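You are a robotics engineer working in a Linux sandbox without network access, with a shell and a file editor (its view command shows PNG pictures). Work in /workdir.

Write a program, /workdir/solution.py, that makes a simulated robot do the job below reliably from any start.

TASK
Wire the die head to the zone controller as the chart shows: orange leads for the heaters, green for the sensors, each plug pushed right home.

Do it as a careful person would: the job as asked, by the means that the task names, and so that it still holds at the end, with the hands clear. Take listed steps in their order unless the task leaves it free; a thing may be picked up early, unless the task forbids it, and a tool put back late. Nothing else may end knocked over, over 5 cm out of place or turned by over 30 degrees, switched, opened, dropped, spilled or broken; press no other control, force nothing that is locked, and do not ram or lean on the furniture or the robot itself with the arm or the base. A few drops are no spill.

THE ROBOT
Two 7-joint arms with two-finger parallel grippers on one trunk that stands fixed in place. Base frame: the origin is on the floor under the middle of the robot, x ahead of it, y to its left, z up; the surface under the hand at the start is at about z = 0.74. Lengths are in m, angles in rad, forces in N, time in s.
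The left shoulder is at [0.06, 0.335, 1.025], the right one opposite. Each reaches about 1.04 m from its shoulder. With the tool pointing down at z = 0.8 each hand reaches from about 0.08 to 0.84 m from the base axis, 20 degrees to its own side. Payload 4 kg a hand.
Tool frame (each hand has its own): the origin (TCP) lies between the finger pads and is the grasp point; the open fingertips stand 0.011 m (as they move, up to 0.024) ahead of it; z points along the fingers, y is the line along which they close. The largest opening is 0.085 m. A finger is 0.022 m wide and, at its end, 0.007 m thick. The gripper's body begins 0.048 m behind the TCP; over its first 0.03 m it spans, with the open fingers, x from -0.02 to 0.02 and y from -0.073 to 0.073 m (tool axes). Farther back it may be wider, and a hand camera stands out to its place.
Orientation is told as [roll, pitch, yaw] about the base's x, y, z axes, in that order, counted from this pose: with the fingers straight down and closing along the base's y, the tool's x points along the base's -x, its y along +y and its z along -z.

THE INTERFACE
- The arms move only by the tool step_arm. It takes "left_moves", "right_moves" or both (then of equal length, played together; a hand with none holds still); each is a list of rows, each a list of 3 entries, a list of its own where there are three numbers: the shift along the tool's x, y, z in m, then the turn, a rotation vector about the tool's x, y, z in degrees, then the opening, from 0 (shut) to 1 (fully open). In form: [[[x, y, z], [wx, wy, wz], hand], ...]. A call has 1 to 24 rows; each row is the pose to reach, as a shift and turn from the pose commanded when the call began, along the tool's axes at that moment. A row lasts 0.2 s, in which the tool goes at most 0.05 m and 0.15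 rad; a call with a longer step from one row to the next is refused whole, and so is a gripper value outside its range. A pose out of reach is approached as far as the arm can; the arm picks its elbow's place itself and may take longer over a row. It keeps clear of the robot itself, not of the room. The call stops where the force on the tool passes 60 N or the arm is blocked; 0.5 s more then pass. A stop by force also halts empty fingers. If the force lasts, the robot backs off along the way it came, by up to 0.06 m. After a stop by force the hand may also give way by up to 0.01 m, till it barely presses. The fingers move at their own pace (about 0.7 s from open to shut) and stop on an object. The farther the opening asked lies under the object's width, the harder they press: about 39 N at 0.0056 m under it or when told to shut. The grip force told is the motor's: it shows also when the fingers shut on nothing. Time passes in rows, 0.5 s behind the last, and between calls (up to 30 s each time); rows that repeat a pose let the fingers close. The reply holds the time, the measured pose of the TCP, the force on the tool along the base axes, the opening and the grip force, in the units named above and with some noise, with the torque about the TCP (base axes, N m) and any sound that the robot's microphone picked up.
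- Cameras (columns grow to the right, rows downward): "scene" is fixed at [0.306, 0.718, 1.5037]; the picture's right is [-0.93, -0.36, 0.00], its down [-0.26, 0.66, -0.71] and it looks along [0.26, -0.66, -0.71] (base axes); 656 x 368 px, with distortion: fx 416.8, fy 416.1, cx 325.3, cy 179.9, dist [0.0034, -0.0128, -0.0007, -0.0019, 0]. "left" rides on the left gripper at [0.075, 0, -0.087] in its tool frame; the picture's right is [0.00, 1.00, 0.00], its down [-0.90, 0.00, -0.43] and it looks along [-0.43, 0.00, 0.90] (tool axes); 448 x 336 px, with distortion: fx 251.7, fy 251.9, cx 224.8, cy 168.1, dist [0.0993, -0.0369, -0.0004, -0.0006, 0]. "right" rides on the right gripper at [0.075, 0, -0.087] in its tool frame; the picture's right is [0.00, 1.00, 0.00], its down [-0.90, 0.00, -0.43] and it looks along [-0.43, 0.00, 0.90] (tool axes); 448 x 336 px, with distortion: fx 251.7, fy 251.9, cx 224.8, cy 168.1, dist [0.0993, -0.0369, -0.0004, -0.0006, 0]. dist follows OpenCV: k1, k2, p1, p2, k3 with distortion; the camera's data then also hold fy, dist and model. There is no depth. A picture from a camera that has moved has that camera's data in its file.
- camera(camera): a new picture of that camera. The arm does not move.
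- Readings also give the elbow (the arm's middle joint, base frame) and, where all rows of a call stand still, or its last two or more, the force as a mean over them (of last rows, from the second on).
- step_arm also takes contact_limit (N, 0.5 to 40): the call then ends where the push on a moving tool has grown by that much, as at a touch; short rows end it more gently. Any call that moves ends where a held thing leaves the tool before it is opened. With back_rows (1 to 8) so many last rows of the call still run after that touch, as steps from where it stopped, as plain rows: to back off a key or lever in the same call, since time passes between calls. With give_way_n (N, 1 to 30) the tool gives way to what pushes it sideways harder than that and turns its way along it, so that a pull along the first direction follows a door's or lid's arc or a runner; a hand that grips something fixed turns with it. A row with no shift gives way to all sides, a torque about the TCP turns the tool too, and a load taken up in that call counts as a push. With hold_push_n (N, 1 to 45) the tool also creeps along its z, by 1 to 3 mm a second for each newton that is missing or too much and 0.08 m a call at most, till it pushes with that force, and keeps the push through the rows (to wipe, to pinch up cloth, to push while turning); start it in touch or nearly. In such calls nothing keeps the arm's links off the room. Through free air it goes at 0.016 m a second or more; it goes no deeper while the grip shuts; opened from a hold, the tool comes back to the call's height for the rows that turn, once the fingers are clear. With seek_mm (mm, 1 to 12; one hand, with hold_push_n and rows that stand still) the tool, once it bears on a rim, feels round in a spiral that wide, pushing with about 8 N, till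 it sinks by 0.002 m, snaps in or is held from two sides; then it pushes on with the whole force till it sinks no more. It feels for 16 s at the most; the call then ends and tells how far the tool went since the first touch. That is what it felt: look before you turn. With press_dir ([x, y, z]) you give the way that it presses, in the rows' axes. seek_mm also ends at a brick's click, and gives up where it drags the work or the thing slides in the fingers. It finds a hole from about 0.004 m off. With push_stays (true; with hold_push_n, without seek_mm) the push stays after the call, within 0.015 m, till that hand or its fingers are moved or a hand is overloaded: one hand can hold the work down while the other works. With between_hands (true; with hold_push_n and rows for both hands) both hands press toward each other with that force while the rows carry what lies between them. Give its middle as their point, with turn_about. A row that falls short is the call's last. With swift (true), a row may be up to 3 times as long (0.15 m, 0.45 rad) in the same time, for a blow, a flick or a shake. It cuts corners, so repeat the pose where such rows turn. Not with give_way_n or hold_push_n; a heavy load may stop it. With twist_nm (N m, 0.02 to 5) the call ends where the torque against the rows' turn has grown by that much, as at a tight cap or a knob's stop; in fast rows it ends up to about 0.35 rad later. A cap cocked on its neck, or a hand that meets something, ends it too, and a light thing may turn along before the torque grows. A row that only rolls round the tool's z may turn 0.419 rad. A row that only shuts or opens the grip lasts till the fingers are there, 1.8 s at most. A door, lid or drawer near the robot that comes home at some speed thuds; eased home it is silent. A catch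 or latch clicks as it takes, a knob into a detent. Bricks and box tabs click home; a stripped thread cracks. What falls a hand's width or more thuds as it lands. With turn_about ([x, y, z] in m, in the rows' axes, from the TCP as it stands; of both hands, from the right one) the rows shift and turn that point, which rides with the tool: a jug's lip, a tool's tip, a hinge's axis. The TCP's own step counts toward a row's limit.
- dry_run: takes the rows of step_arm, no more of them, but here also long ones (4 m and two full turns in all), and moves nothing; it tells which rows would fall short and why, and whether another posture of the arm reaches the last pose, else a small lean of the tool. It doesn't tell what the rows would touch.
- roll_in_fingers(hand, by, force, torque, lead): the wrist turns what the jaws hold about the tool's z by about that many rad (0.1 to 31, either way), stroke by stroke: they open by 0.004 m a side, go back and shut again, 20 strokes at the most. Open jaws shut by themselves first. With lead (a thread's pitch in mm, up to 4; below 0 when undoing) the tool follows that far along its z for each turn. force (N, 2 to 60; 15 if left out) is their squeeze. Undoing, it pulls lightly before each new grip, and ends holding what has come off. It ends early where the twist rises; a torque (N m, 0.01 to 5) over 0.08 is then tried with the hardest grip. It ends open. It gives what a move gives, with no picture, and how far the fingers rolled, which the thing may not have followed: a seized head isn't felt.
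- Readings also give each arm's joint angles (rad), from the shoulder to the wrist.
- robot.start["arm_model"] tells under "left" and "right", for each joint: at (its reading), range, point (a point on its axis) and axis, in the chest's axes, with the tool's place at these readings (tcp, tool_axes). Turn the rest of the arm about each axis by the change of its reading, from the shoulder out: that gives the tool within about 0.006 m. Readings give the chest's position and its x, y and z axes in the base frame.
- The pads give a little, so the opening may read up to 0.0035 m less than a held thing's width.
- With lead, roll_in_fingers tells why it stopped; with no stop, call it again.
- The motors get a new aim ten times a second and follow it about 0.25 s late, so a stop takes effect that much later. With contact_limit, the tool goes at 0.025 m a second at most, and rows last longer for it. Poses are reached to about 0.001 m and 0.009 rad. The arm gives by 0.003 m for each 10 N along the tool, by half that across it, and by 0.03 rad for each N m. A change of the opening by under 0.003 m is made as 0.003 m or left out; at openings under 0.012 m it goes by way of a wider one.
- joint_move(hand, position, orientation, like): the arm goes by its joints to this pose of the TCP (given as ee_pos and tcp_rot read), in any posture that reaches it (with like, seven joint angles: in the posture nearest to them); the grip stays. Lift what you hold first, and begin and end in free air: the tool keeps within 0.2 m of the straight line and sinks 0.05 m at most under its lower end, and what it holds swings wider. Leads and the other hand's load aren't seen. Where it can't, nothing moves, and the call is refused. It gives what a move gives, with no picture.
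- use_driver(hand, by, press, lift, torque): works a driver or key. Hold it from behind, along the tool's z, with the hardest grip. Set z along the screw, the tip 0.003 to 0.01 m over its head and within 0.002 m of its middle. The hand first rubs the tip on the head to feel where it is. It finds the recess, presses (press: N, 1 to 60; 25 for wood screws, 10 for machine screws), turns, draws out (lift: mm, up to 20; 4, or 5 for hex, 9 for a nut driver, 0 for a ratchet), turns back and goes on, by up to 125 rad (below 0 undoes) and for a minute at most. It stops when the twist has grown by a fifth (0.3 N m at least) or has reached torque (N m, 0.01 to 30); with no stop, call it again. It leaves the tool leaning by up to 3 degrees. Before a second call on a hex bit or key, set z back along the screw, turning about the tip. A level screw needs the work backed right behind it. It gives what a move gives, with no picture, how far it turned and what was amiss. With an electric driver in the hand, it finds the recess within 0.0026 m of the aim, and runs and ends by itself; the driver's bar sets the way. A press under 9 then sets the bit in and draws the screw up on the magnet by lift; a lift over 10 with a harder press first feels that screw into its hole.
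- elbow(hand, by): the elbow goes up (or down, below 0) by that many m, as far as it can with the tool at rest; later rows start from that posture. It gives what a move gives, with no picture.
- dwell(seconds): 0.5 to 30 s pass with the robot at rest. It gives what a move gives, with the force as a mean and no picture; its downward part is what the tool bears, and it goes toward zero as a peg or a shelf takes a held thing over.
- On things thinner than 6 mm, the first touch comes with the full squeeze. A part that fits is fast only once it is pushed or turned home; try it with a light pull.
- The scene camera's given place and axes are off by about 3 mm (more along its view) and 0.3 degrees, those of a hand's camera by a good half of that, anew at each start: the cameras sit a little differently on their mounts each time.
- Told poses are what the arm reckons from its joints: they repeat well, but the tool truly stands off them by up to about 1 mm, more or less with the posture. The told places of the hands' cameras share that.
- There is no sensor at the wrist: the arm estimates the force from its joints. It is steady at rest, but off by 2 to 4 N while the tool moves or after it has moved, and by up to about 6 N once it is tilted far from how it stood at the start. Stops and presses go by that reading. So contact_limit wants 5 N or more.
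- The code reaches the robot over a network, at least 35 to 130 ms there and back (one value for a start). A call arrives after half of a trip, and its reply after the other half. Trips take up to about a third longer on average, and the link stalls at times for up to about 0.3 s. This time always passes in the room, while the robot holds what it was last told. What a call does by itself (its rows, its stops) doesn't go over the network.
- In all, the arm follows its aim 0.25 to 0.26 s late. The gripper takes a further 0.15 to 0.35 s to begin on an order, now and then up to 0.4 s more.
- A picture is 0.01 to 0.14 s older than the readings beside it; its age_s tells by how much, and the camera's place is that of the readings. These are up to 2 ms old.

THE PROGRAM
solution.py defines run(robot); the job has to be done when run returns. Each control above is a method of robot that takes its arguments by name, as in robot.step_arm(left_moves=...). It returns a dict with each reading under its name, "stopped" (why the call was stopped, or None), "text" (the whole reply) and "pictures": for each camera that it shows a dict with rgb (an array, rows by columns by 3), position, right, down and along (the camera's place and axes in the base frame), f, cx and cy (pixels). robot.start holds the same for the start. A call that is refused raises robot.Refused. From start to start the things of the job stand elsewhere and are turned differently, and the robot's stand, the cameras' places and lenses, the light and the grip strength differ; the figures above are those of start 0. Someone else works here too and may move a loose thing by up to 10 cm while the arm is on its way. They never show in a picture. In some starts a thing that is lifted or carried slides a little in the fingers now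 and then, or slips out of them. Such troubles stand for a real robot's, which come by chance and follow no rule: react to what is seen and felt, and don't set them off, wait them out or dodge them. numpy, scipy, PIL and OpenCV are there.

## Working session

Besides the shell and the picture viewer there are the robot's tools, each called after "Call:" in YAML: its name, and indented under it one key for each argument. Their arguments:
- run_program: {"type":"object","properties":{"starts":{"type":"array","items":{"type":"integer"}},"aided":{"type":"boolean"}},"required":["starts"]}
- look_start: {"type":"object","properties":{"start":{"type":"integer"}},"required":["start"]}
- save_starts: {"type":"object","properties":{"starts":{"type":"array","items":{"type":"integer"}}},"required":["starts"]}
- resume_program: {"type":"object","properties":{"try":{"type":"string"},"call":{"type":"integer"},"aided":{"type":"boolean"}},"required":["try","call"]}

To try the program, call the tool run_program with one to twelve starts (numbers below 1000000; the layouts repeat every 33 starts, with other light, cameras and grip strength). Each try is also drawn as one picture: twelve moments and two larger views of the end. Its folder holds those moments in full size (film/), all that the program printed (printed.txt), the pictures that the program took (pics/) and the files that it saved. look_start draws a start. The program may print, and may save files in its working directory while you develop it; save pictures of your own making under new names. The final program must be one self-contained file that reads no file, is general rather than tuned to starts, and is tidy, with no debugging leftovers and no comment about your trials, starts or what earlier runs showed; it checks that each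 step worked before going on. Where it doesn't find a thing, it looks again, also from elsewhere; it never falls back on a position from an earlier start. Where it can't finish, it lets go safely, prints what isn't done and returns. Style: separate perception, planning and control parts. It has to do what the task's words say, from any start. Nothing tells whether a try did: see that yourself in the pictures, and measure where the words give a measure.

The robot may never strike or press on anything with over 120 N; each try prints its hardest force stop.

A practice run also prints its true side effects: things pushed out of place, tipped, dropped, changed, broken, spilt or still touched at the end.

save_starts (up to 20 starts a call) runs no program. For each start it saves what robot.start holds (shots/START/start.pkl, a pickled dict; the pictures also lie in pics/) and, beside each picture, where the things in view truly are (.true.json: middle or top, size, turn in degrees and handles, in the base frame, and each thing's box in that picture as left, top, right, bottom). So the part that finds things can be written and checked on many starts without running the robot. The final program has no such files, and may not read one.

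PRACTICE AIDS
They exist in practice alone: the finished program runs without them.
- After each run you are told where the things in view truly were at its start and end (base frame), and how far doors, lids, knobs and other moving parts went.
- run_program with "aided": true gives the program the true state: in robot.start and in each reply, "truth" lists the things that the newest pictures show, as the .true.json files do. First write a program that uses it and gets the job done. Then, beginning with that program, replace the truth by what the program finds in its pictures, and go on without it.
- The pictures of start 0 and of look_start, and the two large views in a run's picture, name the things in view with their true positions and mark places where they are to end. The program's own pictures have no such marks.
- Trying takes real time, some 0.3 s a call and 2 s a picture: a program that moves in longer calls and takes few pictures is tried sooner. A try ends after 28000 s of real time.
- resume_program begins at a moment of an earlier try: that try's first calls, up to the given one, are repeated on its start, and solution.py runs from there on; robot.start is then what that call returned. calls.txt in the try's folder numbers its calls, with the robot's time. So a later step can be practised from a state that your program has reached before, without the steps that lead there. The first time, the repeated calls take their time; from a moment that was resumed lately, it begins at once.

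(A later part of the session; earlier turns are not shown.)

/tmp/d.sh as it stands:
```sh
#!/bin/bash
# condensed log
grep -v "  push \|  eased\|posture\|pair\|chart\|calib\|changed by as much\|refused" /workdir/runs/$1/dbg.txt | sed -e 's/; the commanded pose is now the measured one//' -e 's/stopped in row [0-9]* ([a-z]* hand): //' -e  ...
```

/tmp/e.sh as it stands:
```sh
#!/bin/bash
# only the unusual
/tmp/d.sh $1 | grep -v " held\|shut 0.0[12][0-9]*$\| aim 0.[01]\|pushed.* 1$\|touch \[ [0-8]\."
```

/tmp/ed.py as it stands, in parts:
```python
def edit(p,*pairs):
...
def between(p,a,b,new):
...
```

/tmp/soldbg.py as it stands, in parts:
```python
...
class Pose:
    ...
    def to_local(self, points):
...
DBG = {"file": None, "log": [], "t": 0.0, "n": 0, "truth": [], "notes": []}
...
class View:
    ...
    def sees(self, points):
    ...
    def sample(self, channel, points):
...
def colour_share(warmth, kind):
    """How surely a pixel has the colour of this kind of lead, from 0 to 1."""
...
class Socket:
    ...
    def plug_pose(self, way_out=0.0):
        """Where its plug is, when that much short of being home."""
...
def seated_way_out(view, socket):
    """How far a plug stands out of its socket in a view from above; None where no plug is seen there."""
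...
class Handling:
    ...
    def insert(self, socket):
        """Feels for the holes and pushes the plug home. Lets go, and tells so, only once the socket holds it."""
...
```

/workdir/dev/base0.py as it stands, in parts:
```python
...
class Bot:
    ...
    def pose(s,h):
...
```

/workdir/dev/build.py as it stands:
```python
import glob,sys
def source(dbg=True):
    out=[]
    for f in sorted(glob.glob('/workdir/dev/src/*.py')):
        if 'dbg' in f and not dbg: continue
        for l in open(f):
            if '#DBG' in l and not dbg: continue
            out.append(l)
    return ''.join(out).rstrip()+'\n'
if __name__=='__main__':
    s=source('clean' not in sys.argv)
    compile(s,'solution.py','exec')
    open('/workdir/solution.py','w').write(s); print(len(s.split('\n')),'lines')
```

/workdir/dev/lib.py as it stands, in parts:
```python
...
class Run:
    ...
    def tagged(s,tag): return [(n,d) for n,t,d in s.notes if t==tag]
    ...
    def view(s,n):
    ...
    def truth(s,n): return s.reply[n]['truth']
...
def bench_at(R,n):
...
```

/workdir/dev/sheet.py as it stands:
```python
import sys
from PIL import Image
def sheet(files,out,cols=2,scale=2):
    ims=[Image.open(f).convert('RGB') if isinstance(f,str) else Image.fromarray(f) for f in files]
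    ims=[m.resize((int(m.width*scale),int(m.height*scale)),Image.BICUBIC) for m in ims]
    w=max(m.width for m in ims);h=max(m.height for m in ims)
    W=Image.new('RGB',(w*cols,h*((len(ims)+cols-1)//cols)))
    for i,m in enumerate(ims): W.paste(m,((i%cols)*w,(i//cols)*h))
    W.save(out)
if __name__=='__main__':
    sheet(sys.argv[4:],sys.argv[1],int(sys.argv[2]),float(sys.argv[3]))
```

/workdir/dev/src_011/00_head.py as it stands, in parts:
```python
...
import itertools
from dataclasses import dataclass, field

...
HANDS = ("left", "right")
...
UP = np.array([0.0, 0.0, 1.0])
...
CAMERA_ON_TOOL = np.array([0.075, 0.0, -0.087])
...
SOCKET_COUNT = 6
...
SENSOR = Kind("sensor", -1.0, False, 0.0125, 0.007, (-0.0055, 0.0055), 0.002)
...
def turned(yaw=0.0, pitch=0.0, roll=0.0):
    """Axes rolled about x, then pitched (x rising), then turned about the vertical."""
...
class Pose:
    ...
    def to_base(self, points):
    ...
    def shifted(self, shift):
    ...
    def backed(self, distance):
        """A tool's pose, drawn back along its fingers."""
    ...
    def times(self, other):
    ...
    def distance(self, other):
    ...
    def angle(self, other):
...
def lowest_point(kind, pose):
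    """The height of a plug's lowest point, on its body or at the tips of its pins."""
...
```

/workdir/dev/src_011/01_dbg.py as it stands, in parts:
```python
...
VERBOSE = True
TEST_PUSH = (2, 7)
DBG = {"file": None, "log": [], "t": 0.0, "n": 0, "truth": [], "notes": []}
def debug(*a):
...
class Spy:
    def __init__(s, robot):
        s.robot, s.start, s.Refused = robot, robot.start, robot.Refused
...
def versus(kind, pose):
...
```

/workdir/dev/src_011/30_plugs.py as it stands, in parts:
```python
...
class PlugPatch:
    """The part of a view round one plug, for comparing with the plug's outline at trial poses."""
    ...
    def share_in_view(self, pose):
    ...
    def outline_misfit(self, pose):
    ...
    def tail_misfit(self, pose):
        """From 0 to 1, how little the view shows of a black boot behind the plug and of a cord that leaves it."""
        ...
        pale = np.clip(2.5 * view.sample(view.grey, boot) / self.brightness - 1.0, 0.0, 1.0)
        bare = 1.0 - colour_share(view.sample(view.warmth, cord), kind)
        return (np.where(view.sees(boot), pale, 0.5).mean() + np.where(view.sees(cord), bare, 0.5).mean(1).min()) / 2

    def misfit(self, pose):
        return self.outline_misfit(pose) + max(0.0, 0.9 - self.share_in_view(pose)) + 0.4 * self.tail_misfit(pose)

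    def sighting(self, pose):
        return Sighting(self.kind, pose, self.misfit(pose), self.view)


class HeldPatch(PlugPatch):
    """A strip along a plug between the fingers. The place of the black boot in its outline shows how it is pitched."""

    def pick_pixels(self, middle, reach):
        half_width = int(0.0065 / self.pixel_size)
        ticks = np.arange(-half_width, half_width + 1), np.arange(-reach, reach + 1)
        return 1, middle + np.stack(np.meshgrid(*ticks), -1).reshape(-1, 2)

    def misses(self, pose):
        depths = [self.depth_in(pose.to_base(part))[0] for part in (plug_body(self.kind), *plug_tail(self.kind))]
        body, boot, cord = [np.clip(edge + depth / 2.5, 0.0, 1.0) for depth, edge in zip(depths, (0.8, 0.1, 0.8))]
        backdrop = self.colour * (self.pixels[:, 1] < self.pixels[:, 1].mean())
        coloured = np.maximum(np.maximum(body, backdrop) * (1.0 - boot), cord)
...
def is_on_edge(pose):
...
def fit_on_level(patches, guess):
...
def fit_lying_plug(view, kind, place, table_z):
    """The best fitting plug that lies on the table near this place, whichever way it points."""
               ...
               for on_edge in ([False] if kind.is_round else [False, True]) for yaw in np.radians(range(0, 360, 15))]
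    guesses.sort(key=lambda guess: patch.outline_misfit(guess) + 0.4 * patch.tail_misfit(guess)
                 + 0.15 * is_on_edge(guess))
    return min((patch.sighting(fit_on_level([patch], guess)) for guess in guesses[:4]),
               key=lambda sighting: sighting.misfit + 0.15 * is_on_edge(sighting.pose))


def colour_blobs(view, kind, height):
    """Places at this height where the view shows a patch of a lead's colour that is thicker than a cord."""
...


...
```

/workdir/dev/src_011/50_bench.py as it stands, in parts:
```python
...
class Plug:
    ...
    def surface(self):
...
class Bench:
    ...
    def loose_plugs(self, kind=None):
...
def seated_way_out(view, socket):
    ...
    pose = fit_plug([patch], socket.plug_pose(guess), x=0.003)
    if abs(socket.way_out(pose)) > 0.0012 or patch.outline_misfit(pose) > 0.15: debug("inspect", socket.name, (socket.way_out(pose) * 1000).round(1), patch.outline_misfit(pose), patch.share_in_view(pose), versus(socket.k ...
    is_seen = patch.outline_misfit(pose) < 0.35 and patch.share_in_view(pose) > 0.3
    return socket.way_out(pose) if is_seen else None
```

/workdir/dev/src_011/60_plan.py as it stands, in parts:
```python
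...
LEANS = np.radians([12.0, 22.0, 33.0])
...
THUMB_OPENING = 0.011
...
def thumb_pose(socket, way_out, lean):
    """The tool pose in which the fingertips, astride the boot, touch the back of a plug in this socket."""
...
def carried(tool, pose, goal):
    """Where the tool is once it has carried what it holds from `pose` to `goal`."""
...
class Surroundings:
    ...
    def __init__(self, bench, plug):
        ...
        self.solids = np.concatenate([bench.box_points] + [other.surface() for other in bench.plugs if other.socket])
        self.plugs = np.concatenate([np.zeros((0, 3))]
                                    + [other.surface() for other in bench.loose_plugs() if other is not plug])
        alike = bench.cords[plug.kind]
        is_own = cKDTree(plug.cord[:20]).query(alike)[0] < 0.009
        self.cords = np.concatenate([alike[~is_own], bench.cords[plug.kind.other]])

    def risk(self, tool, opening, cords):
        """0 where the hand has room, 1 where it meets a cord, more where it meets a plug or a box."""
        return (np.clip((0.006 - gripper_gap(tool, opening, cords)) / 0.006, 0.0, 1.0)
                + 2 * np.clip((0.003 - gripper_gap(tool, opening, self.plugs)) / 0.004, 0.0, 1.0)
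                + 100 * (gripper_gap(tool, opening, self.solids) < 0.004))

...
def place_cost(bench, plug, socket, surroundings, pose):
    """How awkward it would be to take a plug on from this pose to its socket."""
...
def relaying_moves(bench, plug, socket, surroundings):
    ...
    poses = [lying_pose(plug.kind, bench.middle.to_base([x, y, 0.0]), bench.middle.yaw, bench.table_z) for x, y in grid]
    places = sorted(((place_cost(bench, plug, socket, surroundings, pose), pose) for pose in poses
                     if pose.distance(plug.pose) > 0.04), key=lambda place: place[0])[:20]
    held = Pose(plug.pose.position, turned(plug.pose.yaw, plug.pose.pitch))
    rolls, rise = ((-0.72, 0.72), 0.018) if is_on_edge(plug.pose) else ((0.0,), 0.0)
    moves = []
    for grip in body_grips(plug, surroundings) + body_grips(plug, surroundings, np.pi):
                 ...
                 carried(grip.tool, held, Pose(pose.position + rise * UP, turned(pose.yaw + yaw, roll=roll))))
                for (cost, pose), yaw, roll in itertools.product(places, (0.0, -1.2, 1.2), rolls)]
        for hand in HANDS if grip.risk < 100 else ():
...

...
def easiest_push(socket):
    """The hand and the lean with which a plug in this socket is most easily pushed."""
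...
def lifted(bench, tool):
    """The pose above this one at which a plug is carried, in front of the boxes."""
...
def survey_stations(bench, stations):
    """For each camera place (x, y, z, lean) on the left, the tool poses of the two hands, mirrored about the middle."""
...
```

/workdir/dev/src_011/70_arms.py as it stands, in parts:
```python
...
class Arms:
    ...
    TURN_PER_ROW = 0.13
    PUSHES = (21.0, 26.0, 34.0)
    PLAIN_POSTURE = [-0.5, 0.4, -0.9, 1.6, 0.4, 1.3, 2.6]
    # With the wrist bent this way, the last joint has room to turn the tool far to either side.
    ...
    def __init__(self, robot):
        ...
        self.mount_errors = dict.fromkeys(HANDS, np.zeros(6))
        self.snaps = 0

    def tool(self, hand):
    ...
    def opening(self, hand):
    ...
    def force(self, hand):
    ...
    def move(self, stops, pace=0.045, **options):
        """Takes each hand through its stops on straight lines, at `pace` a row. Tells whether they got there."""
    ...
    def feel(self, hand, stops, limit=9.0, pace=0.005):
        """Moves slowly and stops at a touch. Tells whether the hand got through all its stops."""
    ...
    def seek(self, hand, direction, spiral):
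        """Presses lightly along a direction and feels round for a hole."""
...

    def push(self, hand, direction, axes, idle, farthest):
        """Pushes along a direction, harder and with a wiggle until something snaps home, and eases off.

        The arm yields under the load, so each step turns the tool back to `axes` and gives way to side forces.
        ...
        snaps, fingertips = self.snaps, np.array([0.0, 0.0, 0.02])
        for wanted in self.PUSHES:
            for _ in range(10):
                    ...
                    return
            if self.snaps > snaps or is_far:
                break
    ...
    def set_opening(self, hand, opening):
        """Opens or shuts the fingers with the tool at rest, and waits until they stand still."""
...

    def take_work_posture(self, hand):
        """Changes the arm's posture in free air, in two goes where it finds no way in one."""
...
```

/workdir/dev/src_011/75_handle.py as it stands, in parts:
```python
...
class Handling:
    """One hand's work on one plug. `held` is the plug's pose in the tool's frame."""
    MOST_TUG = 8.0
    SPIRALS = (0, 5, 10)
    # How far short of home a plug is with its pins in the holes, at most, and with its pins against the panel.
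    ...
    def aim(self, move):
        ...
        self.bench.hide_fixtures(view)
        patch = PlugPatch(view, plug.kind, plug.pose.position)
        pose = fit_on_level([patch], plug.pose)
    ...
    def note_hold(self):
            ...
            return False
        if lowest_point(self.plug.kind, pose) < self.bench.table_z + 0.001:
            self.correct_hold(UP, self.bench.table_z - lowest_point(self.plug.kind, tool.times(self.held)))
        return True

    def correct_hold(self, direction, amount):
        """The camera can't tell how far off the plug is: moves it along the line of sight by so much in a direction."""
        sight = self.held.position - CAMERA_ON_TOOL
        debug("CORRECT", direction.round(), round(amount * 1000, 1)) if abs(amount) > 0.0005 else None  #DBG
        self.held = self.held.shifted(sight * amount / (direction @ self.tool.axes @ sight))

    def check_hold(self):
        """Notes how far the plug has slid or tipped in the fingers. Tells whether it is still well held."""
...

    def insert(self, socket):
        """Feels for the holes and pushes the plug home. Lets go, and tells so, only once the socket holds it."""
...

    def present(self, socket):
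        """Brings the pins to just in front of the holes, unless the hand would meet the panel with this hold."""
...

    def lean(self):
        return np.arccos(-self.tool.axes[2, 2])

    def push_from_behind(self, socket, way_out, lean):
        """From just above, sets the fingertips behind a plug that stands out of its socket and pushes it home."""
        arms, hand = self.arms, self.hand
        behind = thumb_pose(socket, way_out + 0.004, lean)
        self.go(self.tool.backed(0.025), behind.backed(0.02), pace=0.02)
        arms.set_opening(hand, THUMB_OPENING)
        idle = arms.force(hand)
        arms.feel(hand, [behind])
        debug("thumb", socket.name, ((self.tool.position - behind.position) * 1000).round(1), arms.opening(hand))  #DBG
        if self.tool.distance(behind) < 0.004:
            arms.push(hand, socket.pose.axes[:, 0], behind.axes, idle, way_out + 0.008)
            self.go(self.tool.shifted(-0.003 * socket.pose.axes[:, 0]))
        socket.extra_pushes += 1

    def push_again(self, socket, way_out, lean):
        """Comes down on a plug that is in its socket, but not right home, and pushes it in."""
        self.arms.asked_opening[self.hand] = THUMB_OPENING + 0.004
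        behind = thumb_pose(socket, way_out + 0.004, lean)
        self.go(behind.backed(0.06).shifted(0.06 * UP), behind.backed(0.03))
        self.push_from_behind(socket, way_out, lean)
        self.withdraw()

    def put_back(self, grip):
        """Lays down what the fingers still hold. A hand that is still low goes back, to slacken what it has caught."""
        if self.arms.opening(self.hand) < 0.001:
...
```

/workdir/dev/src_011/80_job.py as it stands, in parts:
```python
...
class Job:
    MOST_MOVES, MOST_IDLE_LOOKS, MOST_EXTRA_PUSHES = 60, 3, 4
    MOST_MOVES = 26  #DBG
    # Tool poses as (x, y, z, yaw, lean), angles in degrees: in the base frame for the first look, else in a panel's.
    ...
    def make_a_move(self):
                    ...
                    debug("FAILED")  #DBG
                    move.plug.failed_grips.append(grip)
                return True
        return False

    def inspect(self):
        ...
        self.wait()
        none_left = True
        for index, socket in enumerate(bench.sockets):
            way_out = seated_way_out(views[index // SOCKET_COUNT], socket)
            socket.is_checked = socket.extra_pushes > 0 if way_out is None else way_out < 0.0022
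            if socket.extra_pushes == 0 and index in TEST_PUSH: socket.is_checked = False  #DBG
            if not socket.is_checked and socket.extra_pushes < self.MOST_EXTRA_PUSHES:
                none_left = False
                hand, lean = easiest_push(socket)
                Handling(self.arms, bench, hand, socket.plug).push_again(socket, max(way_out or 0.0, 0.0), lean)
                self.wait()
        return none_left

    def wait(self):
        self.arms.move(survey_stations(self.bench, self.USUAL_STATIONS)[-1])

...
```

```bash
cd /workdir; cat > /tmp/insp.py <<'EOF'
import sys; sys.path.insert(0,'/workdir/dev')
from lib import *
import glob
DBG['file']='off'
for run in sorted(glob.glob('/workdir/runs/0*_start*')):
    name=run.split('/')[-1]
    if name[:3]<sys.argv[1]: continue
    try: R=Run(name)
    except Exception as e: continue
    for n,_ in R.tagged('inspect')[:2]:
        cams=[c for c in R.cams if c<=n][-2:]; b=bench_at(R,n); out=[]; tr=[]
        views=[R.view(c) for c in cams]
        for i,s in enumerate(b.sockets):
            w=seated_way_out(views[i//6],s); out.append(np.nan if w is None else w*1000)
            T=[s.plug_pose().to_local(t['centre']) for t in R.truth(cams[i//6]) if t['name'].endswith('plug')]
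            T=[t for t in T if np.linalg.norm(t)<0.012]; tr.append(-T[0][0]*1000 if T else np.nan)
        print('%-12s'%name,n,'seen',' '.join('%4.1f'%x for x in out),' true',' '.join('%4.1f'%x for x in tr))
EOF
python3 /tmp/insp.py 007
```

```text
009_start14  706 seen  0.2  0.4  8.9  0.2  1.2  0.0  0.4  4.7  1.1 -0.4  0.5 -0.5  true  0.4  0.3  8.2  0.1  0.0  nan -0.4  3.4  0.3 -0.9 -1.1  nan
009_start14  739 seen  0.3  0.3  6.9  0.4  1.4  0.1  0.7  0.2  1.3 -0.2  0.6 -0.3  true  0.4  0.3  6.2  0.1  0.0  nan -0.4 -0.6  0.3 -0.9 -1.1  nan
009_start19  544 seen -0.1  0.1  0.1 -0.3  0.1 -0.1  0.0 -0.0  0.1 -0.1  0.4 -0.1  true  1.5  1.5  1.4  1.3  1.2  nan  0.8  0.8  0.7  0.6  0.6  nan
009_start2   499 seen -0.9 -0.1 -0.3 -0.2  0.0 -0.0  0.3  0.2  0.4 -0.1  0.1 -0.3  true  1.2  1.4  1.5  1.7  1.8  nan  2.0  1.9  1.8  1.6  1.5  nan
009_start2   521 seen -0.7  0.0 -0.5 -0.1  0.2  0.0  0.1 -0.0  0.4 -0.2 -0.1 -0.3  true  1.2  1.4  1.5  1.7  1.8  nan  2.0  1.9  1.8  1.6  1.5  nan
010_start13  595 seen -1.2 -0.5 -0.3  0.2  0.1 -0.1  0.3  0.3  0.6  0.1  0.8 -0.0  true  1.5  0.5  1.6  1.7  1.8  nan  2.3  2.3  2.2  2.1  2.0  nan
010_start13  652 seen -1.6 -0.7 -0.8 -0.1  0.0 -0.1  0.5  0.3  0.6  0.1  0.8 -0.0  true  1.5  0.5  1.6  1.7  1.8  nan  2.3  2.3  2.2  2.1  2.0  nan
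010_start4   657 seen -0.3 -0.1 -0.4  4.1 -0.2 -0.5  1.2  0.5  1.3  0.3  0.8  0.3  true -0.0 -0.0 -0.1  3.9 -0.1  nan  0.0  0.0  1.0  0.0  0.0  nan
010_start4   735 seen -0.2 -0.2 -0.0  4.7 -0.1 -0.5  1.3  0.6  1.3  0.6  0.9  0.3  true -0.0 -0.0 -0.1  4.9 -0.1  nan  0.0  0.0  1.0  0.0  0.0  nan
011_start13  679 seen -1.2 -0.3 -0.5  0.2  0.0  0.1  2.4  0.8  0.5  0.2  0.9  0.0  true  1.7  0.8  1.8  nan  1.9  2.0  4.3  nan  2.1  2.0  1.9  1.7
011_start13  757 seen -0.7 -0.1 -0.1 -0.0  0.4  0.2  0.7  0.8  0.9  0.0  0.7 -0.1  true  1.7  0.8  1.8  nan  1.9  2.0  2.3  nan  2.1  2.0  1.9  1.7
011_start2   562 seen -0.8 -0.0 -0.2  0.1  0.2  0.1  0.3 -0.0  0.4 -0.3  0.1 -0.5  true  1.2  1.4  1.5  1.7  1.8  nan  2.1  2.0  1.8  1.7  1.5  nan
011_start2   618 seen -0.7 -0.0 -0.0 -0.3  0.1  0.0  0.1 -0.1  0.2 -0.5  0.0 -0.6  true  1.2  1.4  1.5  1.7  1.8  nan  2.1  2.0  1.8  1.7  1.5  nan
011_start4   605 seen -0.8 -0.5 -0.4 -0.6 -0.1 -0.6  0.8  0.6  0.7  0.6  0.9  0.5  true  0.1 -1.0  0.0  nan -0.0 -1.1  0.0  nan -0.0 -0.1 -0.1 -0.1
011_start4   661 seen -0.4 -0.0 -0.3 -0.0  0.2 -0.3  1.2  0.8  0.7  0.5  1.3  0.6  true  0.1 -1.0  0.0  nan -0.0 -1.1  0.0  nan -0.0 -0.1 -0.1 -0.1
011_start6   741 seen -0.0  0.0  0.3  0.1 -0.0 -0.1  0.3  0.5  0.6  0.0  0.7  0.2  true  0.6 -0.5  0.4  0.4  0.3  nan -0.1 -0.1 -0.2 -0.2 -0.2  nan
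011_start6   807 seen  0.1  0.3  0.0  0.6  0.2 -0.0  0.5  0.1  0.4  0.0  0.8  0.1  true  0.6 -0.5  0.4  0.4  0.3  nan -0.1 -0.1 -0.2 -0.2 -0.2  nan
```

```bash
cd /workdir; python3 /tmp/c.py 011_start7 659 666 166 170 380 383 | cut -c1-220; python3 - <<'EOF'
import sys; sys.path.insert(0,'/workdir/dev')
from lib import *
R=Run('011_start7'); print(R.reply[663]['text'])
EOF
/tmp/e.sh 011_start2 | grep -v "^#[0-9]* == .*risk 0.00"; echo; /tmp/e.sh 011_start4 | grep -v "^#[0-9]* == .*risk 0.00"
```

```text
--
659 977.0 l 4 {} [0.463  0.2831 0.8144] err [0.2 0.8 0.2] 0.005 F [-0.8, 0.8, 1.2] w 0.0389   
660 978.8 l 6 {'contact_limit': 9.0} [0.4614 0.2782 0.7942] err [ 0.1 -0.  -0.4] 0.005 F [-1.4, 1.3, 1.0] w 0.0389   
661 981.1 l 9 {'contact_limit': 9.0} [0.4745 0.2408 0.7945] err [ 0.2 -0.6 -0.1] 0.002 F [-0.2, -0.2, 0.3] w 0.0389   
662 982.7 l 5 {'contact_limit': 9.0} [0.4739 0.2415 0.7784] err [-0.4  0.1  0.8] 0.002 F [-1.1, -0.8, -0.2] w 0.0389   
663 983.9 l 1 {} [0.4735 0.241  0.779 ] err [-0.4 -0.5  0.6] 0.003 F [-0.3, 0.4, -0.9] w 0.0151  stopped in row 1 (left hand): the force on the too 
664 984.6 l 1 {} [0.4734 0.2412 0.779 ] err [-0.1  0.2  0. ] 0.002 F [0.1, 0.3, -0.8] w 0.0151   
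665 985.8 l 1 {} [0.4734 0.2413 0.7789] err [ 0.   0.1 -0.1] 0.000 F [-0.7, 0.9, -0.7] w 0.0391   
666 987.8 l 7 {} [0.4529 0.2534 0.8975] err [ 0.2 -0.  -0. ] 0.000 F [-0.4, 1.2, -1.0] w 0.0391   
--
166 240.2 r 4 {} [0.4681 0.0476 0.7905] err [ 0.1  0.7 -0.2] 0.006 F [-1.3, -0.8, 0.5] w 0.018   
167 241.8 r 5 {'contact_limit': 9.0} [0.4694 0.0473 0.771 ] err [ 0.6 -0.3  0.3] 0.003 F [-1.4, -0.6, 1.0] w 0.018   
168 243.7 r 7 {'contact_limit': 9.0} [0.4514 0.0658 0.7714] err [0.1 0.2 0.7] 0.006 F [-0.8, 0.0, -0.7] w 0.018   
169 245.1 r 3 {'contact_limit': 9.0} [0.4519 0.0663 0.769 ] err [0.6 0.7 5.3] 0.005 F [-2.1, -0.6, 1.7] w 0.018  stopped in row 3 (right hand): the force on the to 
170 247.1 r 7 {} [0.4246 0.0643 0.8885] err [-0.1  0.4 -0.4] 0.004 F [-1.0, -1.1, -0.5] w 0.018   
--
380 583.2 l 5 {'contact_limit': 9.0} [0.5968 0.1639 0.7871] err [-0.1  0.7  0.1] 0.005 F [0.1, -0.2, 0.4] w 0.0324   
381 585.9 l 11 {'contact_limit': 9.0} [0.5948 0.1181 0.7869] err [-0.8 -0.1 -0.1] 0.006 F [-0.2, 1.3, 0.9] w 0.0324   
382 587.4 l 6 {'contact_limit': 9.0} [0.5956 0.1167 0.7793] err [ 0.  -1.5 13.3] 0.010 F [-0.4, 1.6, 1.6] w 0.0324  stopped in row 5 (left hand): the force on the too 
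383 589.4 l 7 {} [0.5587 0.1197 0.8979] err [0.8 0.3 0. ] 0.009 F [-1.0, -0.6, -0.2] w 0.0324   
t: 983.9
left_ee_pos: [0.4735, 0.241, 0.779]
left_tcp_rot: [0.002, -0.216, -1.924]
left_force: [-0.3, 0.4, -0.9]
left_mean force: [0.19, -1.61, -0.04]
left_wrist_torque: [0.09, -0.14, 0.02]
left_width: 0.0151
left_finger_force: 37.4
left_joint angles: [-0.588, 1.056, -1.112, 1.862, -2.217, -0.906, 1.012]
left_elbow: [0.3569, 0.539, 1.2369]
right_ee_pos: [0.4848, -0.37, 1.049]
right_tcp_rot: [0.002, -0.209, -0.004]
right_force: [-0.3, 0.5, 0.6]
right_mean force: [-0.96, 0.24, 1.22]
right_wrist_torque: [-0.07, -0.02, 0.17]
right_width: 0.0848
right_finger_force: 0.1
right_joint angles: [-1.0, 0.339, -1.182, 1.686, -2.766, -1.131, -0.26]
right_elbow: [0.125, -0.4481, 1.424]
left joints allow a turn about the tool's z of: [2.269, -4.712]
chest position: [0.0, -0.0001, 1.0248]
chest axes: [[1.0, 0.0, 0.0], [0.0, 1.0, 0.0], [0.0, 0.0, 1.0]]
stops so far: 1, the hardest at 60 N
stopped in row 1 (left hand): the force on the tool passed its limit at 60 N (the readings are from after the stop); the commanded pose is now the measured one
#45 touch [12.3 -0. -0. ] [-0. 1. 0.]
#45 CORRECT [ 1. -0. 0.] 0.8
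#51 SEEK 5 [ 4.4 -0.2 -0.7] 0
#117 touch [11.5 -0.5 -0.1] [-0. 1. -1.]
#123 SEEK 5 [ 5.2 0.1 -0.3] 0
#139 == plug 8 sensor [-0.084 0.178] -1 -> 9 right lean 12 entry [-30. 0.] risk 0.15 cost -1.37
#226 CORRECT [ 1. -0. 0.] -2.7
#231 touch [10.3 0.6 1.7] [ 2. -0. 1.]
#232 SEEK 5 [7.5 0.6 3.2] 0
#248 == plug 4 heater [-0.088 0.043] -7 -> 8 right lean 12 entry [0. 0.] risk 0.04 cost 0.51
#282 == plug 5 heater [-0.075 0.131] -9 -> [-0.199 0.175] left lean 3 entry [-30. 0.] CORD risk 0.19 cost 0.31
#290 shut 0.0023
#305 moved 5 [-0.14 0.13] [-0.12 0.16] -17 0.05 
#305 == plug 5 heater [-0.121 0.163] -17 -> 0 left lean 12 entry [-30. 0.] risk 0.15 cost -1.28
#377 == plug 3 heater [-0.096 -0.171] 3 -> 4 left lean 33 entry [-15. 0.] risk 0.07 cost -1.23
#433 touch [ 9.9 -0.5 -0. ] [-2. 1. 2.]
#433 CORRECT [1. 0. 0.] -1.6
#438 touch [13.8 -0.3 1.4] [-0. -2. 2.]
#439 SEEK 5 [ 7.3 -0.4 2.1] 0
#456 moved 11 [-0.02 -0.40] [-0.03 -0.35] -66 0.04 
#493 CORRECT [ 1. -0. 0.] -3.0
#498 touch [16.2 -0.2 0.6] [ 0. -2. -2.]
#499 SEEK 5 [10.2 -0. 2.1] 0
#504 touch [16.1 -0.4 0.9] [-2. -1. 0.]
#505 SEEK 10 [ 9.1 -0.4 2.7] 0
#511 FAILED
#537 touch [ 9.5 -0.1 -0.2] [-2. -0. 1.]
#537 CORRECT [ 1. -0. 0.] -2.0
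#542 touch [14.4 -0.1 0.4] [-2. 1. 5.]
#543 SEEK 5 [ 6.4 -0.4 2.1] 0
#567 thumb heater socket 2 of the controller [1.1 0.3 0. ] 0.0109
#573 WIGGLE 21.0 [0.8 0.5 0. ] [-21. 2. 3.]
#576 WIGGLE 26.0 [0.9 0.4 0.1] [-25. 0. 2.]
#580 WIGGLE 34.0 [0.9 0. 0.1] [-34. 1. 2.]
#581 pushed [ 0.9 -0.1 0.1] [-34. 1. 3.] 0
#589 thumb sensor socket 1 of the die head [-0.7 0.5 -0.4] 0.0105
#595 WIGGLE 21.0 [ 2.7 -0.1 -0.5] [-19. 0. 1.]
#598 WIGGLE 26.0 [ 2.8 0.2 -0.5] [-25. -1. 2.]
#601 WIGGLE 34.0 [ 3. 0.2 -0.4] [-33. -1. 4.]
#602 pushed [ 2.9 0.2 -0.6] [-34. -0. 4.] 0

#46 touch [10.4 -1.6 0.2] [-4. -1. -3.]
#46 CORRECT [ 1. -0. 0.] -1.1
#51 touch [12.3 -1.4 0.7] [-1. 1. 0.]
#52 SEEK 5 [ 6.1 -1.4 1.5] 0
#84 touch [ 9.9 -1.3 -0.3] [-3. 1. -1.]
#84 CORRECT [ 1. -0. 0.] -1.6
#90 touch [12.1 -1.4 0.8] [-3. -1. -1.]
#91 SEEK 5 [ 6.5 -1.1 1.3] 0
#124 touch [ 9.6 -1.6 -0.6] [-4. 1. -2.]
#124 CORRECT [ 1. -0. 0.] -1.9
#129 touch [13.7 -0.4 0.4] [ 0. -1. -0.]
#130 SEEK 5 [ 6.1 -1.8 2. ] 0
#147 == plug 5 heater [-0.169 -0.084] -4 -> 4 left lean 12 entry [0. 0.] risk 0.08 cost -1.31
#200 touch [12.9 -0.6 -0.4] [-1. -0. 3.]
#200 CORRECT [ 1. -0. 0.] 1.4
#206 SEEK 5 [ 4.5 -1.6 -1.7] 0
#223 == plug 9 sensor [-0.087 -0.024] 5 -> 5 left lean 12 entry [ 0. 25.] risk 0.23 cost -1.29
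#243 CORRECT [ 1. -0. 0.] -2.6
#249 touch [15. -1. 0.7] [-1. -0. 1.]
#250 SEEK 5 [ 8.5 -1.5 2.7] 0
#284 touch [12.1 -1.4 -0. ] [-2. -2. -1.]
#284 CORRECT [ 1. -0. 0.] 0.6
#290 SEEK 5 [ 4.7 -1.5 -0.8] 0
#306 == plug 7 sensor [-0.087 0.165] 5 -> 9 right lean 12 entry [ 0. -45.] risk 0.32 cost -1.05
#325 touch [12.1 -0.9 -0.4] [-2. -1. -1.]
#325 CORRECT [ 1. -0. 0.] 0.6
#330 touch [11.8 -0.7 -0.8] [-3. -1. -1.]
#331 SEEK 5 [ 5.5 -1.2 -0.5] 0
#415 == plug 11 sensor [ 0.08 -0.36] -35 -> [-0.219 -0.255] left lean 22 entry [ 0. -45.] CORD risk 0.32 cost 4.07
#423 shut 0.0024
#438 moved 10 [ 0.03 -0.43] [-0.01 -0.40] -27 0.06 
#438 moved 11 [-0.05 -0.28] [-0.061 -0.31] -35 0.04 
#438 == plug 11 sensor [-0.061 -0.316] -35 -> 7 left lean 33 entry [ 0. -25.] risk 0.23 cost 1.01
#492 touch [15.1 -0. -0.7] [-4. -0. -2.]
#492 CORRECT [ 1. -0. 0.] 3.6
#498 touch [12.1 1.2 -0.9] [-1. -2. 0.]
#499 SEEK 5 [ 5.5 -1.3 -3.8] 0
#508 WIGGLE 21.0 [-0.7 0.3 -0.8] [-20. -1. 0.]
#511 WIGGLE 26.0 [-0.5 0.3 -0.8] [-25. -2. 1.]
#518 ~ step_arm the arm was blocked None
#524 touch [12.1 0.3 -0. ] [-1. -0. -0.]
#525 SEEK 10 [ 5.9 -1.2 -3.7] 0
#531 WIGGLE 21.0 [-0.7 0. -1.4] [-19. -2. 1.]
#534 WIGGLE 26.0 [-0.6 0.2 -1.3] [-24. -4. 1.]
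#542 ~ step_arm the arm was blocked None
#548 FAILED
#575 touch [12. -0.1 -0.7] [ 1. -0. 0.]
#581 touch [11.6 -0.2 -0.4] [-1. 0. -0.]
#582 SEEK 5 [ 6.2 -0.9 -0.1] 0
#610 thumb heater socket 2 of the controller [0.1 0.1 0.1] 0.0109
#614 WIGGLE 21.0 [ 3.1 -0.4 -0.3] [-20. 1. 5.]
#618 WIGGLE 26.0 [ 3. -0.4 -1. ] [-26. 1. 3.]
#622 WIGGLE 34.0 [ 3.1 -0.2 0.6] [-33. -1. 3.]
#623 pushed [ 3.1 -0.4 0.5] [-33. 0. 2.] 0
#631 thumb sensor socket 1 of the die head [0.2 0.4 1.1] 0.0104
#637 WIGGLE 21.0 [ 3.5 -1.7 -1. ] [-21. 2. 3.]
#640 WIGGLE 26.0 [ 3.6 -1.8 -0.6] [-25. 2. 2.]
#644 WIGGLE 34.0 [ 3.7 -2. -0.6] [-33. 3. 1.]
#645 pushed [ 3.9 -2. -0.6] [-33. 3. 1.] 0
#662 inspect heater socket 3 of the die head 1.3 0.03 0.73 [ 0.1 -1.3 -0.6] yaw 0 tilt 90
```

```bash
cd /workdir; cat /tmp/ed.py; cat > /tmp/p1.py <<'EOF'
import sys; sys.path.insert(0,'/tmp')
from ed import *
edit('00_head.py',("from dataclasses import dataclass, field","from dataclasses import dataclass, field, replace"))
edit('30_plugs.py',
("""        bare = 1.0 - colour_share(view.sample(view.warmth, cord), kind)
        return (np.where(view.sees(boot), pale, 0.5).mean() + np.where(view.sees(cord), bare, 0.5).mean(1).min()) / 2

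    def misfit(self, pose):
        return self.outline_misfit(pose) + max(0.0, 0.9 - self.share_in_view(pose)) + 0.4 * self.tail_misfit(pose)
""","""        bare = 1.0 - colour_share(view.sample(view.warmth, cord), kind)
        return (self.unless_hidden(boot, pale).mean() + self.unless_hidden(cord, bare).mean(axis=1).min()) / 2

    def unless_hidden(self, points, doubts):
        \"\"\"The doubts, made middling where something covers the points.\"\"\"
        is_covered = colour_share(self.view.sample(self.view.warmth, points), self.kind.other) > 0.9
        return np.where(self.view.sees(points) & ~is_covered, doubts, 0.5)

    def pins_behind(self, pose):
        \"\"\"From 0 to 1, how clearly two brass pins show to either side of where a sensor plug's boot should be.\"\"\"
        if self.kind is not SENSOR:
            return 0.0
        lines = [[(-SENSOR.half_length - x, y, 0.0) for x in (0.004, 0.006, 0.008, 0.01)] for y in (*SENSOR.pins, 0.0)]
        *pins, between = np.clip(self.view.sample(self.view.warmth, pose.to_base(lines)), 0.0, 0.4).mean(axis=1)
        return np.clip((min(pins) - between - 0.02) / 0.1, 0.0, 1.0)

    def end_misfit(self, pose):
        return 0.4 * self.tail_misfit(pose) + 0.25 * self.pins_behind(pose)

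    def misfit(self, pose):
        return self.outline_misfit(pose) + max(0.0, 0.9 - self.share_in_view(pose)) + self.end_misfit(pose)
"""),
("""    guesses.sort(key=lambda guess: patch.outline_misfit(guess) + 0.4 * patch.tail_misfit(guess)
                 + 0.15 * is_on_edge(guess))
""","""    guesses.sort(key=lambda guess: patch.outline_misfit(guess) + patch.end_misfit(guess) + 0.15 * is_on_edge(guess))
"""),
("""def colour_blobs(view, kind, height):""",'''def sight_closely(view, kind, expected, table_z):
    """A plug in a close view: near its expected pose, unless it clearly lies another way round."""
    patch = PlugPatch(view, kind, expected.position)
    near = patch.sighting(fit_on_level([patch], expected))
    anyhow = fit_lying_plug(view, kind, expected.position, table_z)
    return anyhow if anyhow.misfit < min(near.misfit - 0.15, 0.35) and anyhow.pose.angle(near.pose) > 0.5 else near


def colour_blobs(view, kind, height):'''))
edit('60_plan.py',
("""        self.plugs = np.concatenate([np.zeros((0, 3))]
                                    + [other.surface() for other in bench.loose_plugs() if other is not plug])
        alike = bench.cords[plug.kind]
        is_own = cKDTree(plug.cord[:20]).query(alike)[0] < 0.009
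        self.cords = np.concatenate([alike[~is_own], bench.cords[plug.kind.other]])
""","""        alike = bench.cords[plug.kind]
        is_own = cKDTree(plug.cord[:20]).query(alike)[0] < 0.009
        self.cords = np.concatenate([alike[~is_own], bench.cords[plug.kind.other]])
        # Just behind a seated plug, its cord can't give way.
        roots = [self.cords[np.linalg.norm(self.cords - other.pose.position, axis=1) < 0.055]
                 for other in bench.plugs if other.socket]
        self.plugs = np.concatenate([np.zeros((0, 3)), *[root[root[:, 2] > self.table_z + 0.03] for root in roots],
                                     *[other.surface() for other in bench.loose_plugs() if other is not plug]])
"""),
("""    places = sorted(((place_cost(bench, plug, socket, surroundings, pose), pose) for pose in poses
                     if pose.distance(plug.pose) > 0.04), key=lambda place: place[0])[:20]
    held = Pose(plug.pose.position, turned(plug.pose.yaw, plug.pose.pitch))
    rolls, rise = ((-0.72, 0.72), 0.018) if is_on_edge(plug.pose) else ((0.0,), 0.0)
""","""    least_way = 0.04 + 0.05 * min(plug.times_shifted, 2)
    places = sorted(((place_cost(bench, plug, socket, surroundings, pose), pose) for pose in poses
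                     if pose.distance(plug.pose) > least_way), key=lambda place: place[0])[:20]
    held = Pose(plug.pose.position, turned(plug.pose.yaw, plug.pose.pitch))
    roll, rise = (0.78 * (-1) ** plug.times_shifted, 0.02) if is_on_edge(plug.pose) else (0.0, 0.0)
"""),
("""for (cost, pose), yaw, roll in itertools.product(places, (0.0, -1.2, 1.2), rolls)]""","""for (cost, pose), yaw in itertools.product(places, (0.0, -1.2, 1.2))]"""))
edit('70_arms.py',
("    PUSHES = (21.0, 26.0, 34.0)\n",""),
("""        self.snaps = 0
""","""        self.side_errors = {hand: [] for hand in HANDS}
        self.snaps = 0
"""),
("""    def push(self, hand, direction, axes, idle, farthest):
        \"\"\"Pushes along a direction, harder and with a wiggle until something snaps home, and eases off.
""","""    def push(self, hand, direction, axes, idle, farthest, forces):
        \"\"\"Pushes along a direction with these forces in turn, wiggling in between, until something snaps; eases off.
"""),
("for wanted in self.PUSHES:","for wanted in forces:"),
("if self.snaps > snaps or is_far:","if self.snaps > snaps or is_far or wanted == forces[-1]:"))
between('75_handle.py',"    SPIRALS = (0, 5, 10)","    def __init__",'''    SPIRALS = (5, 10)
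    FIRM_PUSH, HELD_PUSHES, HARD_PUSHES = (21.0,), (21.0, 23.0), (21.0, 27.0, 34.0)
    # How far short of home a plug may seem to be with its pins in the holes: after a push, and at the first touch.
    PINS_IN, PINS_PERHAPS_IN = 0.0085, 0.011
    CATCH_DEPTH = 0.005

''')
between('75_handle.py',"        patch = PlugPatch(view, plug.kind, plug.pose.position)","    def take",'''        seen = sight_closely(view, plug.kind, plug.pose, self.bench.table_z)
        debug("aim", round(seen.misfit, 2), round(seen.pose.distance(plug.pose) * 1000, 1), round(np.degrees(seen.pose.angle(plug.pose))), versus(plug.kind, seen.pose))  #DBG
        if seen.misfit > 0.45:
            return bool(plug.failed_grips)
        is_as_planned = seen.pose.distance(plug.pose) < 0.01 and seen.pose.angle(plug.pose) < 0.3
        move.grip.tool, plug.pose = carried(move.grip.tool, plug.pose, seen.pose), seen.pose
        return is_as_planned

''')
between('75_handle.py',"        if lowest_point(self.plug.kind, pose)","    def check_hold",'''        if lowest_point(self.plug.kind, pose) < self.bench.table_z + 0.001:
            # The camera can't tell how far off the plug is, but the table under it can.
            sight = self.held.position - CAMERA_ON_TOOL
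            rise = self.bench.table_z - lowest_point(self.plug.kind, tool.times(self.held))
            debug("CORRECT", round(rise * 1000, 1)) if abs(rise) > 0.0005 else None  #DBG
            self.held = self.held.shifted(sight * rise / (tool.axes @ sight)[2])
        return True

''')
between('75_handle.py',"    def insert(self, socket):","    def present",'''    def aimed(self, socket):
        """The socket, set sideways by as much as the plugs that have gone home so far showed the camera to be off."""
        errors = self.arms.side_errors[self.hand] or sum(self.arms.side_errors.values(), []) or [0.0]
        return replace(socket, pose=socket.pose.shifted(np.median(errors) * socket.pose.axes[:, 1]))

    def offset(self, socket):
        """How far the held plug is short of home, to the left of it and above it."""
        return socket.plug_pose().to_local(self.tool.times(self.held).position) * (-1, 1, 1)

    def insert(self, socket):
        """Pushes the plug home. Lets go, and tells so, only once the socket holds it."""
        arms, aimed = self.arms, self.aimed(socket)
        for spiral in self.SPIRALS:
            if not self.check_hold() or not self.present(aimed):
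                break
            snaps = arms.snaps
            if self.enter(aimed, spiral):
                socket.plug, self.plug.socket, self.plug.pose = self.plug, socket, socket.plug_pose()
                short, beside, _ = self.offset(socket)
                debug("in", (self.offset(socket) * 1000).round(1), arms.snaps - snaps)  #DBG
                self.let_go()
                if arms.snaps > snaps:
                    arms.side_errors[self.hand].append(beside)
                else:
                    lean = np.clip(np.arccos(-self.tool.axes[2, 2]), LEANS[0], LEANS[-1])
                    self.push_from_behind(socket, max(short, self.CATCH_DEPTH), lean)
                self.withdraw()
                return True
            clear = self.tool.shifted(-0.025 * socket.pose.axes[:, 0])
            self.go(clear, clear.shifted(0.07 * UP), pace=0.01)
        self.go(lifted(self.bench, self.tool), pace=0.025)
        return False

    def enter(self, socket, spiral):
        """Touches the socket, feels round for its holes if need be, and pushes. Tells whether the pins are in."""
        arms, hand, inward = self.arms, self.hand, socket.pose.axes[:, 0]
        idle, snaps = arms.force(hand), arms.snaps

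        def press(forces):
            arms.push(hand, inward, self.tool_for(socket.pose).axes, idle, self.offset(socket)[0] + 0.004, forces)

        def is_in():
            short, *beside = self.offset(socket)
            return arms.snaps > snaps or short < self.PINS_IN and np.linalg.norm(beside) < 0.0045

        arms.feel(hand, [self.tool_for(socket.plug_pose())], limit=7.0, pace=0.002)
        debug("touch", (self.offset(socket) * 1000).round(1), (arms.force(hand) - idle).round(0))  #DBG
        if self.offset(socket)[0] < self.PINS_PERHAPS_IN:
            press(self.FIRM_PUSH)
        if not is_in():
            arms.seek(hand, inward, spiral)
            debug("SEEK", spiral, (self.offset(socket) * 1000).round(1), arms.snaps - snaps)  #DBG
            press(self.FIRM_PUSH)
        if arms.snaps == snaps and is_in():
            press(self.HELD_PUSHES)
        return (arms.snaps > snaps or self.check_hold()) and is_in()

''')
between('75_handle.py',"    def lean(self):","    def put_back",'''    def push_from_behind(self, socket, way_out, lean):
        """From just above, sets the fingertips behind a plug that stands out of its socket and pushes it home."""
        arms, hand, inward = self.arms, self.hand, socket.pose.axes[:, 0]
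        behind = thumb_pose(self.aimed(socket), way_out + 0.004, lean)
        self.go(self.tool.backed(0.025), behind.backed(0.02), pace=0.02)
        arms.set_opening(hand, THUMB_OPENING)
        idle = arms.force(hand)
        arms.feel(hand, [behind])
        debug("THUMB", socket.name, round(way_out * 1000, 1), ((self.tool.position - behind.position) * 1000).round(1), arms.opening(hand))  #DBG
        if self.tool.distance(behind) < 0.004:
            is_easy = way_out < 0.6 * self.CATCH_DEPTH and not socket.extra_pushes
            arms.push(hand, inward, behind.axes, idle, way_out + 0.008, self.FIRM_PUSH if is_easy else self.HARD_PUSHES)
            self.go(self.tool.shifted(-0.003 * inward))
        socket.extra_pushes += 1

    def push_again(self, socket, way_out, lean):
        """Comes down on a plug that is in its socket, but not right home, and pushes it in."""
        self.arms.asked_opening[self.hand] = THUMB_OPENING + 0.004
        behind = thumb_pose(socket, way_out + 0.004, lean)
        self.go(behind.backed(0.06).shifted(0.06 * UP), behind.backed(0.03))
        self.push_from_behind(socket, way_out, lean)
        self.withdraw()

''')
edit('80_job.py',
("""                    move.plug.failed_grips.append(grip)
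                return True
""","""                    move.plug.failed_grips.append(grip)
                self.arms.move({move.hand: survey_stations(self.bench, self.USUAL_STATIONS)[0][move.hand]})
                return True
"""))
between('80_job.py',"        none_left = True","    def wait(self):",'''        none_left = True
        for view, sockets in zip(views, (bench.sockets[:SOCKET_COUNT], bench.sockets[SOCKET_COUNT:])):
            for socket, way_out in zip(sockets, seated_ways_out(view, sockets)):
                was_pushed = socket.extra_pushes > 0
                socket.is_checked = was_pushed if way_out is None else way_out < (0.0018 if was_pushed else 0.0012)
                if socket.extra_pushes == 0 and bench.sockets.index(socket) in TEST_PUSH: socket.is_checked = False  #DBG
                if not socket.is_checked and socket.extra_pushes < self.MOST_EXTRA_PUSHES:
                    none_left = False
                    hand, lean = easiest_push(socket)
                    Handling(self.arms, bench, hand, socket.plug).push_again(socket, max(way_out or 0.0, 0.0), lean)
                    self.wait()
        return none_left

''')
edit('50_bench.py',
("""    if abs(socket.way_out(pose)) > 0.0012 or""","""    if abs(socket.way_out(pose)) > 0.0015 or"""),
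("""    return socket.way_out(pose) if is_seen else None
""",'''    return socket.way_out(pose) if is_seen else None


def seated_ways_out(view, sockets):
    """The same for all of a panel's sockets, less the small error of the view that they have in common."""
    ways = [seated_way_out(view, socket) for socket in sockets]
    common = np.clip(np.median([way or 0.0 for way in ways]), -0.0005, 0.0008)
    return [None if way is None else way - common for way in ways]
'''))
edit('01_dbg.py',("TEST_PUSH = (2, 7)","TEST_PUSH = ()"))
edit('80_job.py',("MOST_MOVES = 26  #DBG","MOST_MOVES = 32  #DBG"))
EOF
python3 /tmp/p1.py && python3 dev/build.py && python3 -c "import solution" && cat /tmp/t3.py
```

```text
def edit(p,*pairs):
    p='/workdir/dev/src/'+p; s=open(p).read()
    for a,b in pairs:
        assert s.count(a)==1,(p,a,s.count(a))
        s=s.replace(a,b)
    open(p,'w').write(s)
def between(p,a,b,new):
    p='/workdir/dev/src/'+p; s=open(p).read(); assert s.count(a)==1,(a,s.count(a)); i=s.index(a); j=s.index(b,i) if b else len(s)
    open(p,'w').write(s[:i]+new+s[j:])
1842 lines
import sys; sys.path.insert(0,'/workdir/dev')
from lib import *
import soldbg; soldbg.DBG['file']='off'
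for a in sys.argv[1:]:
    if '_' in a: R=Run(a); continue
    b=bench_at(R,int(a)); M=plan_moves(b); print(R.dir[-11:],a,' '.join(show_move(b,m) for m in M[:2]))
```

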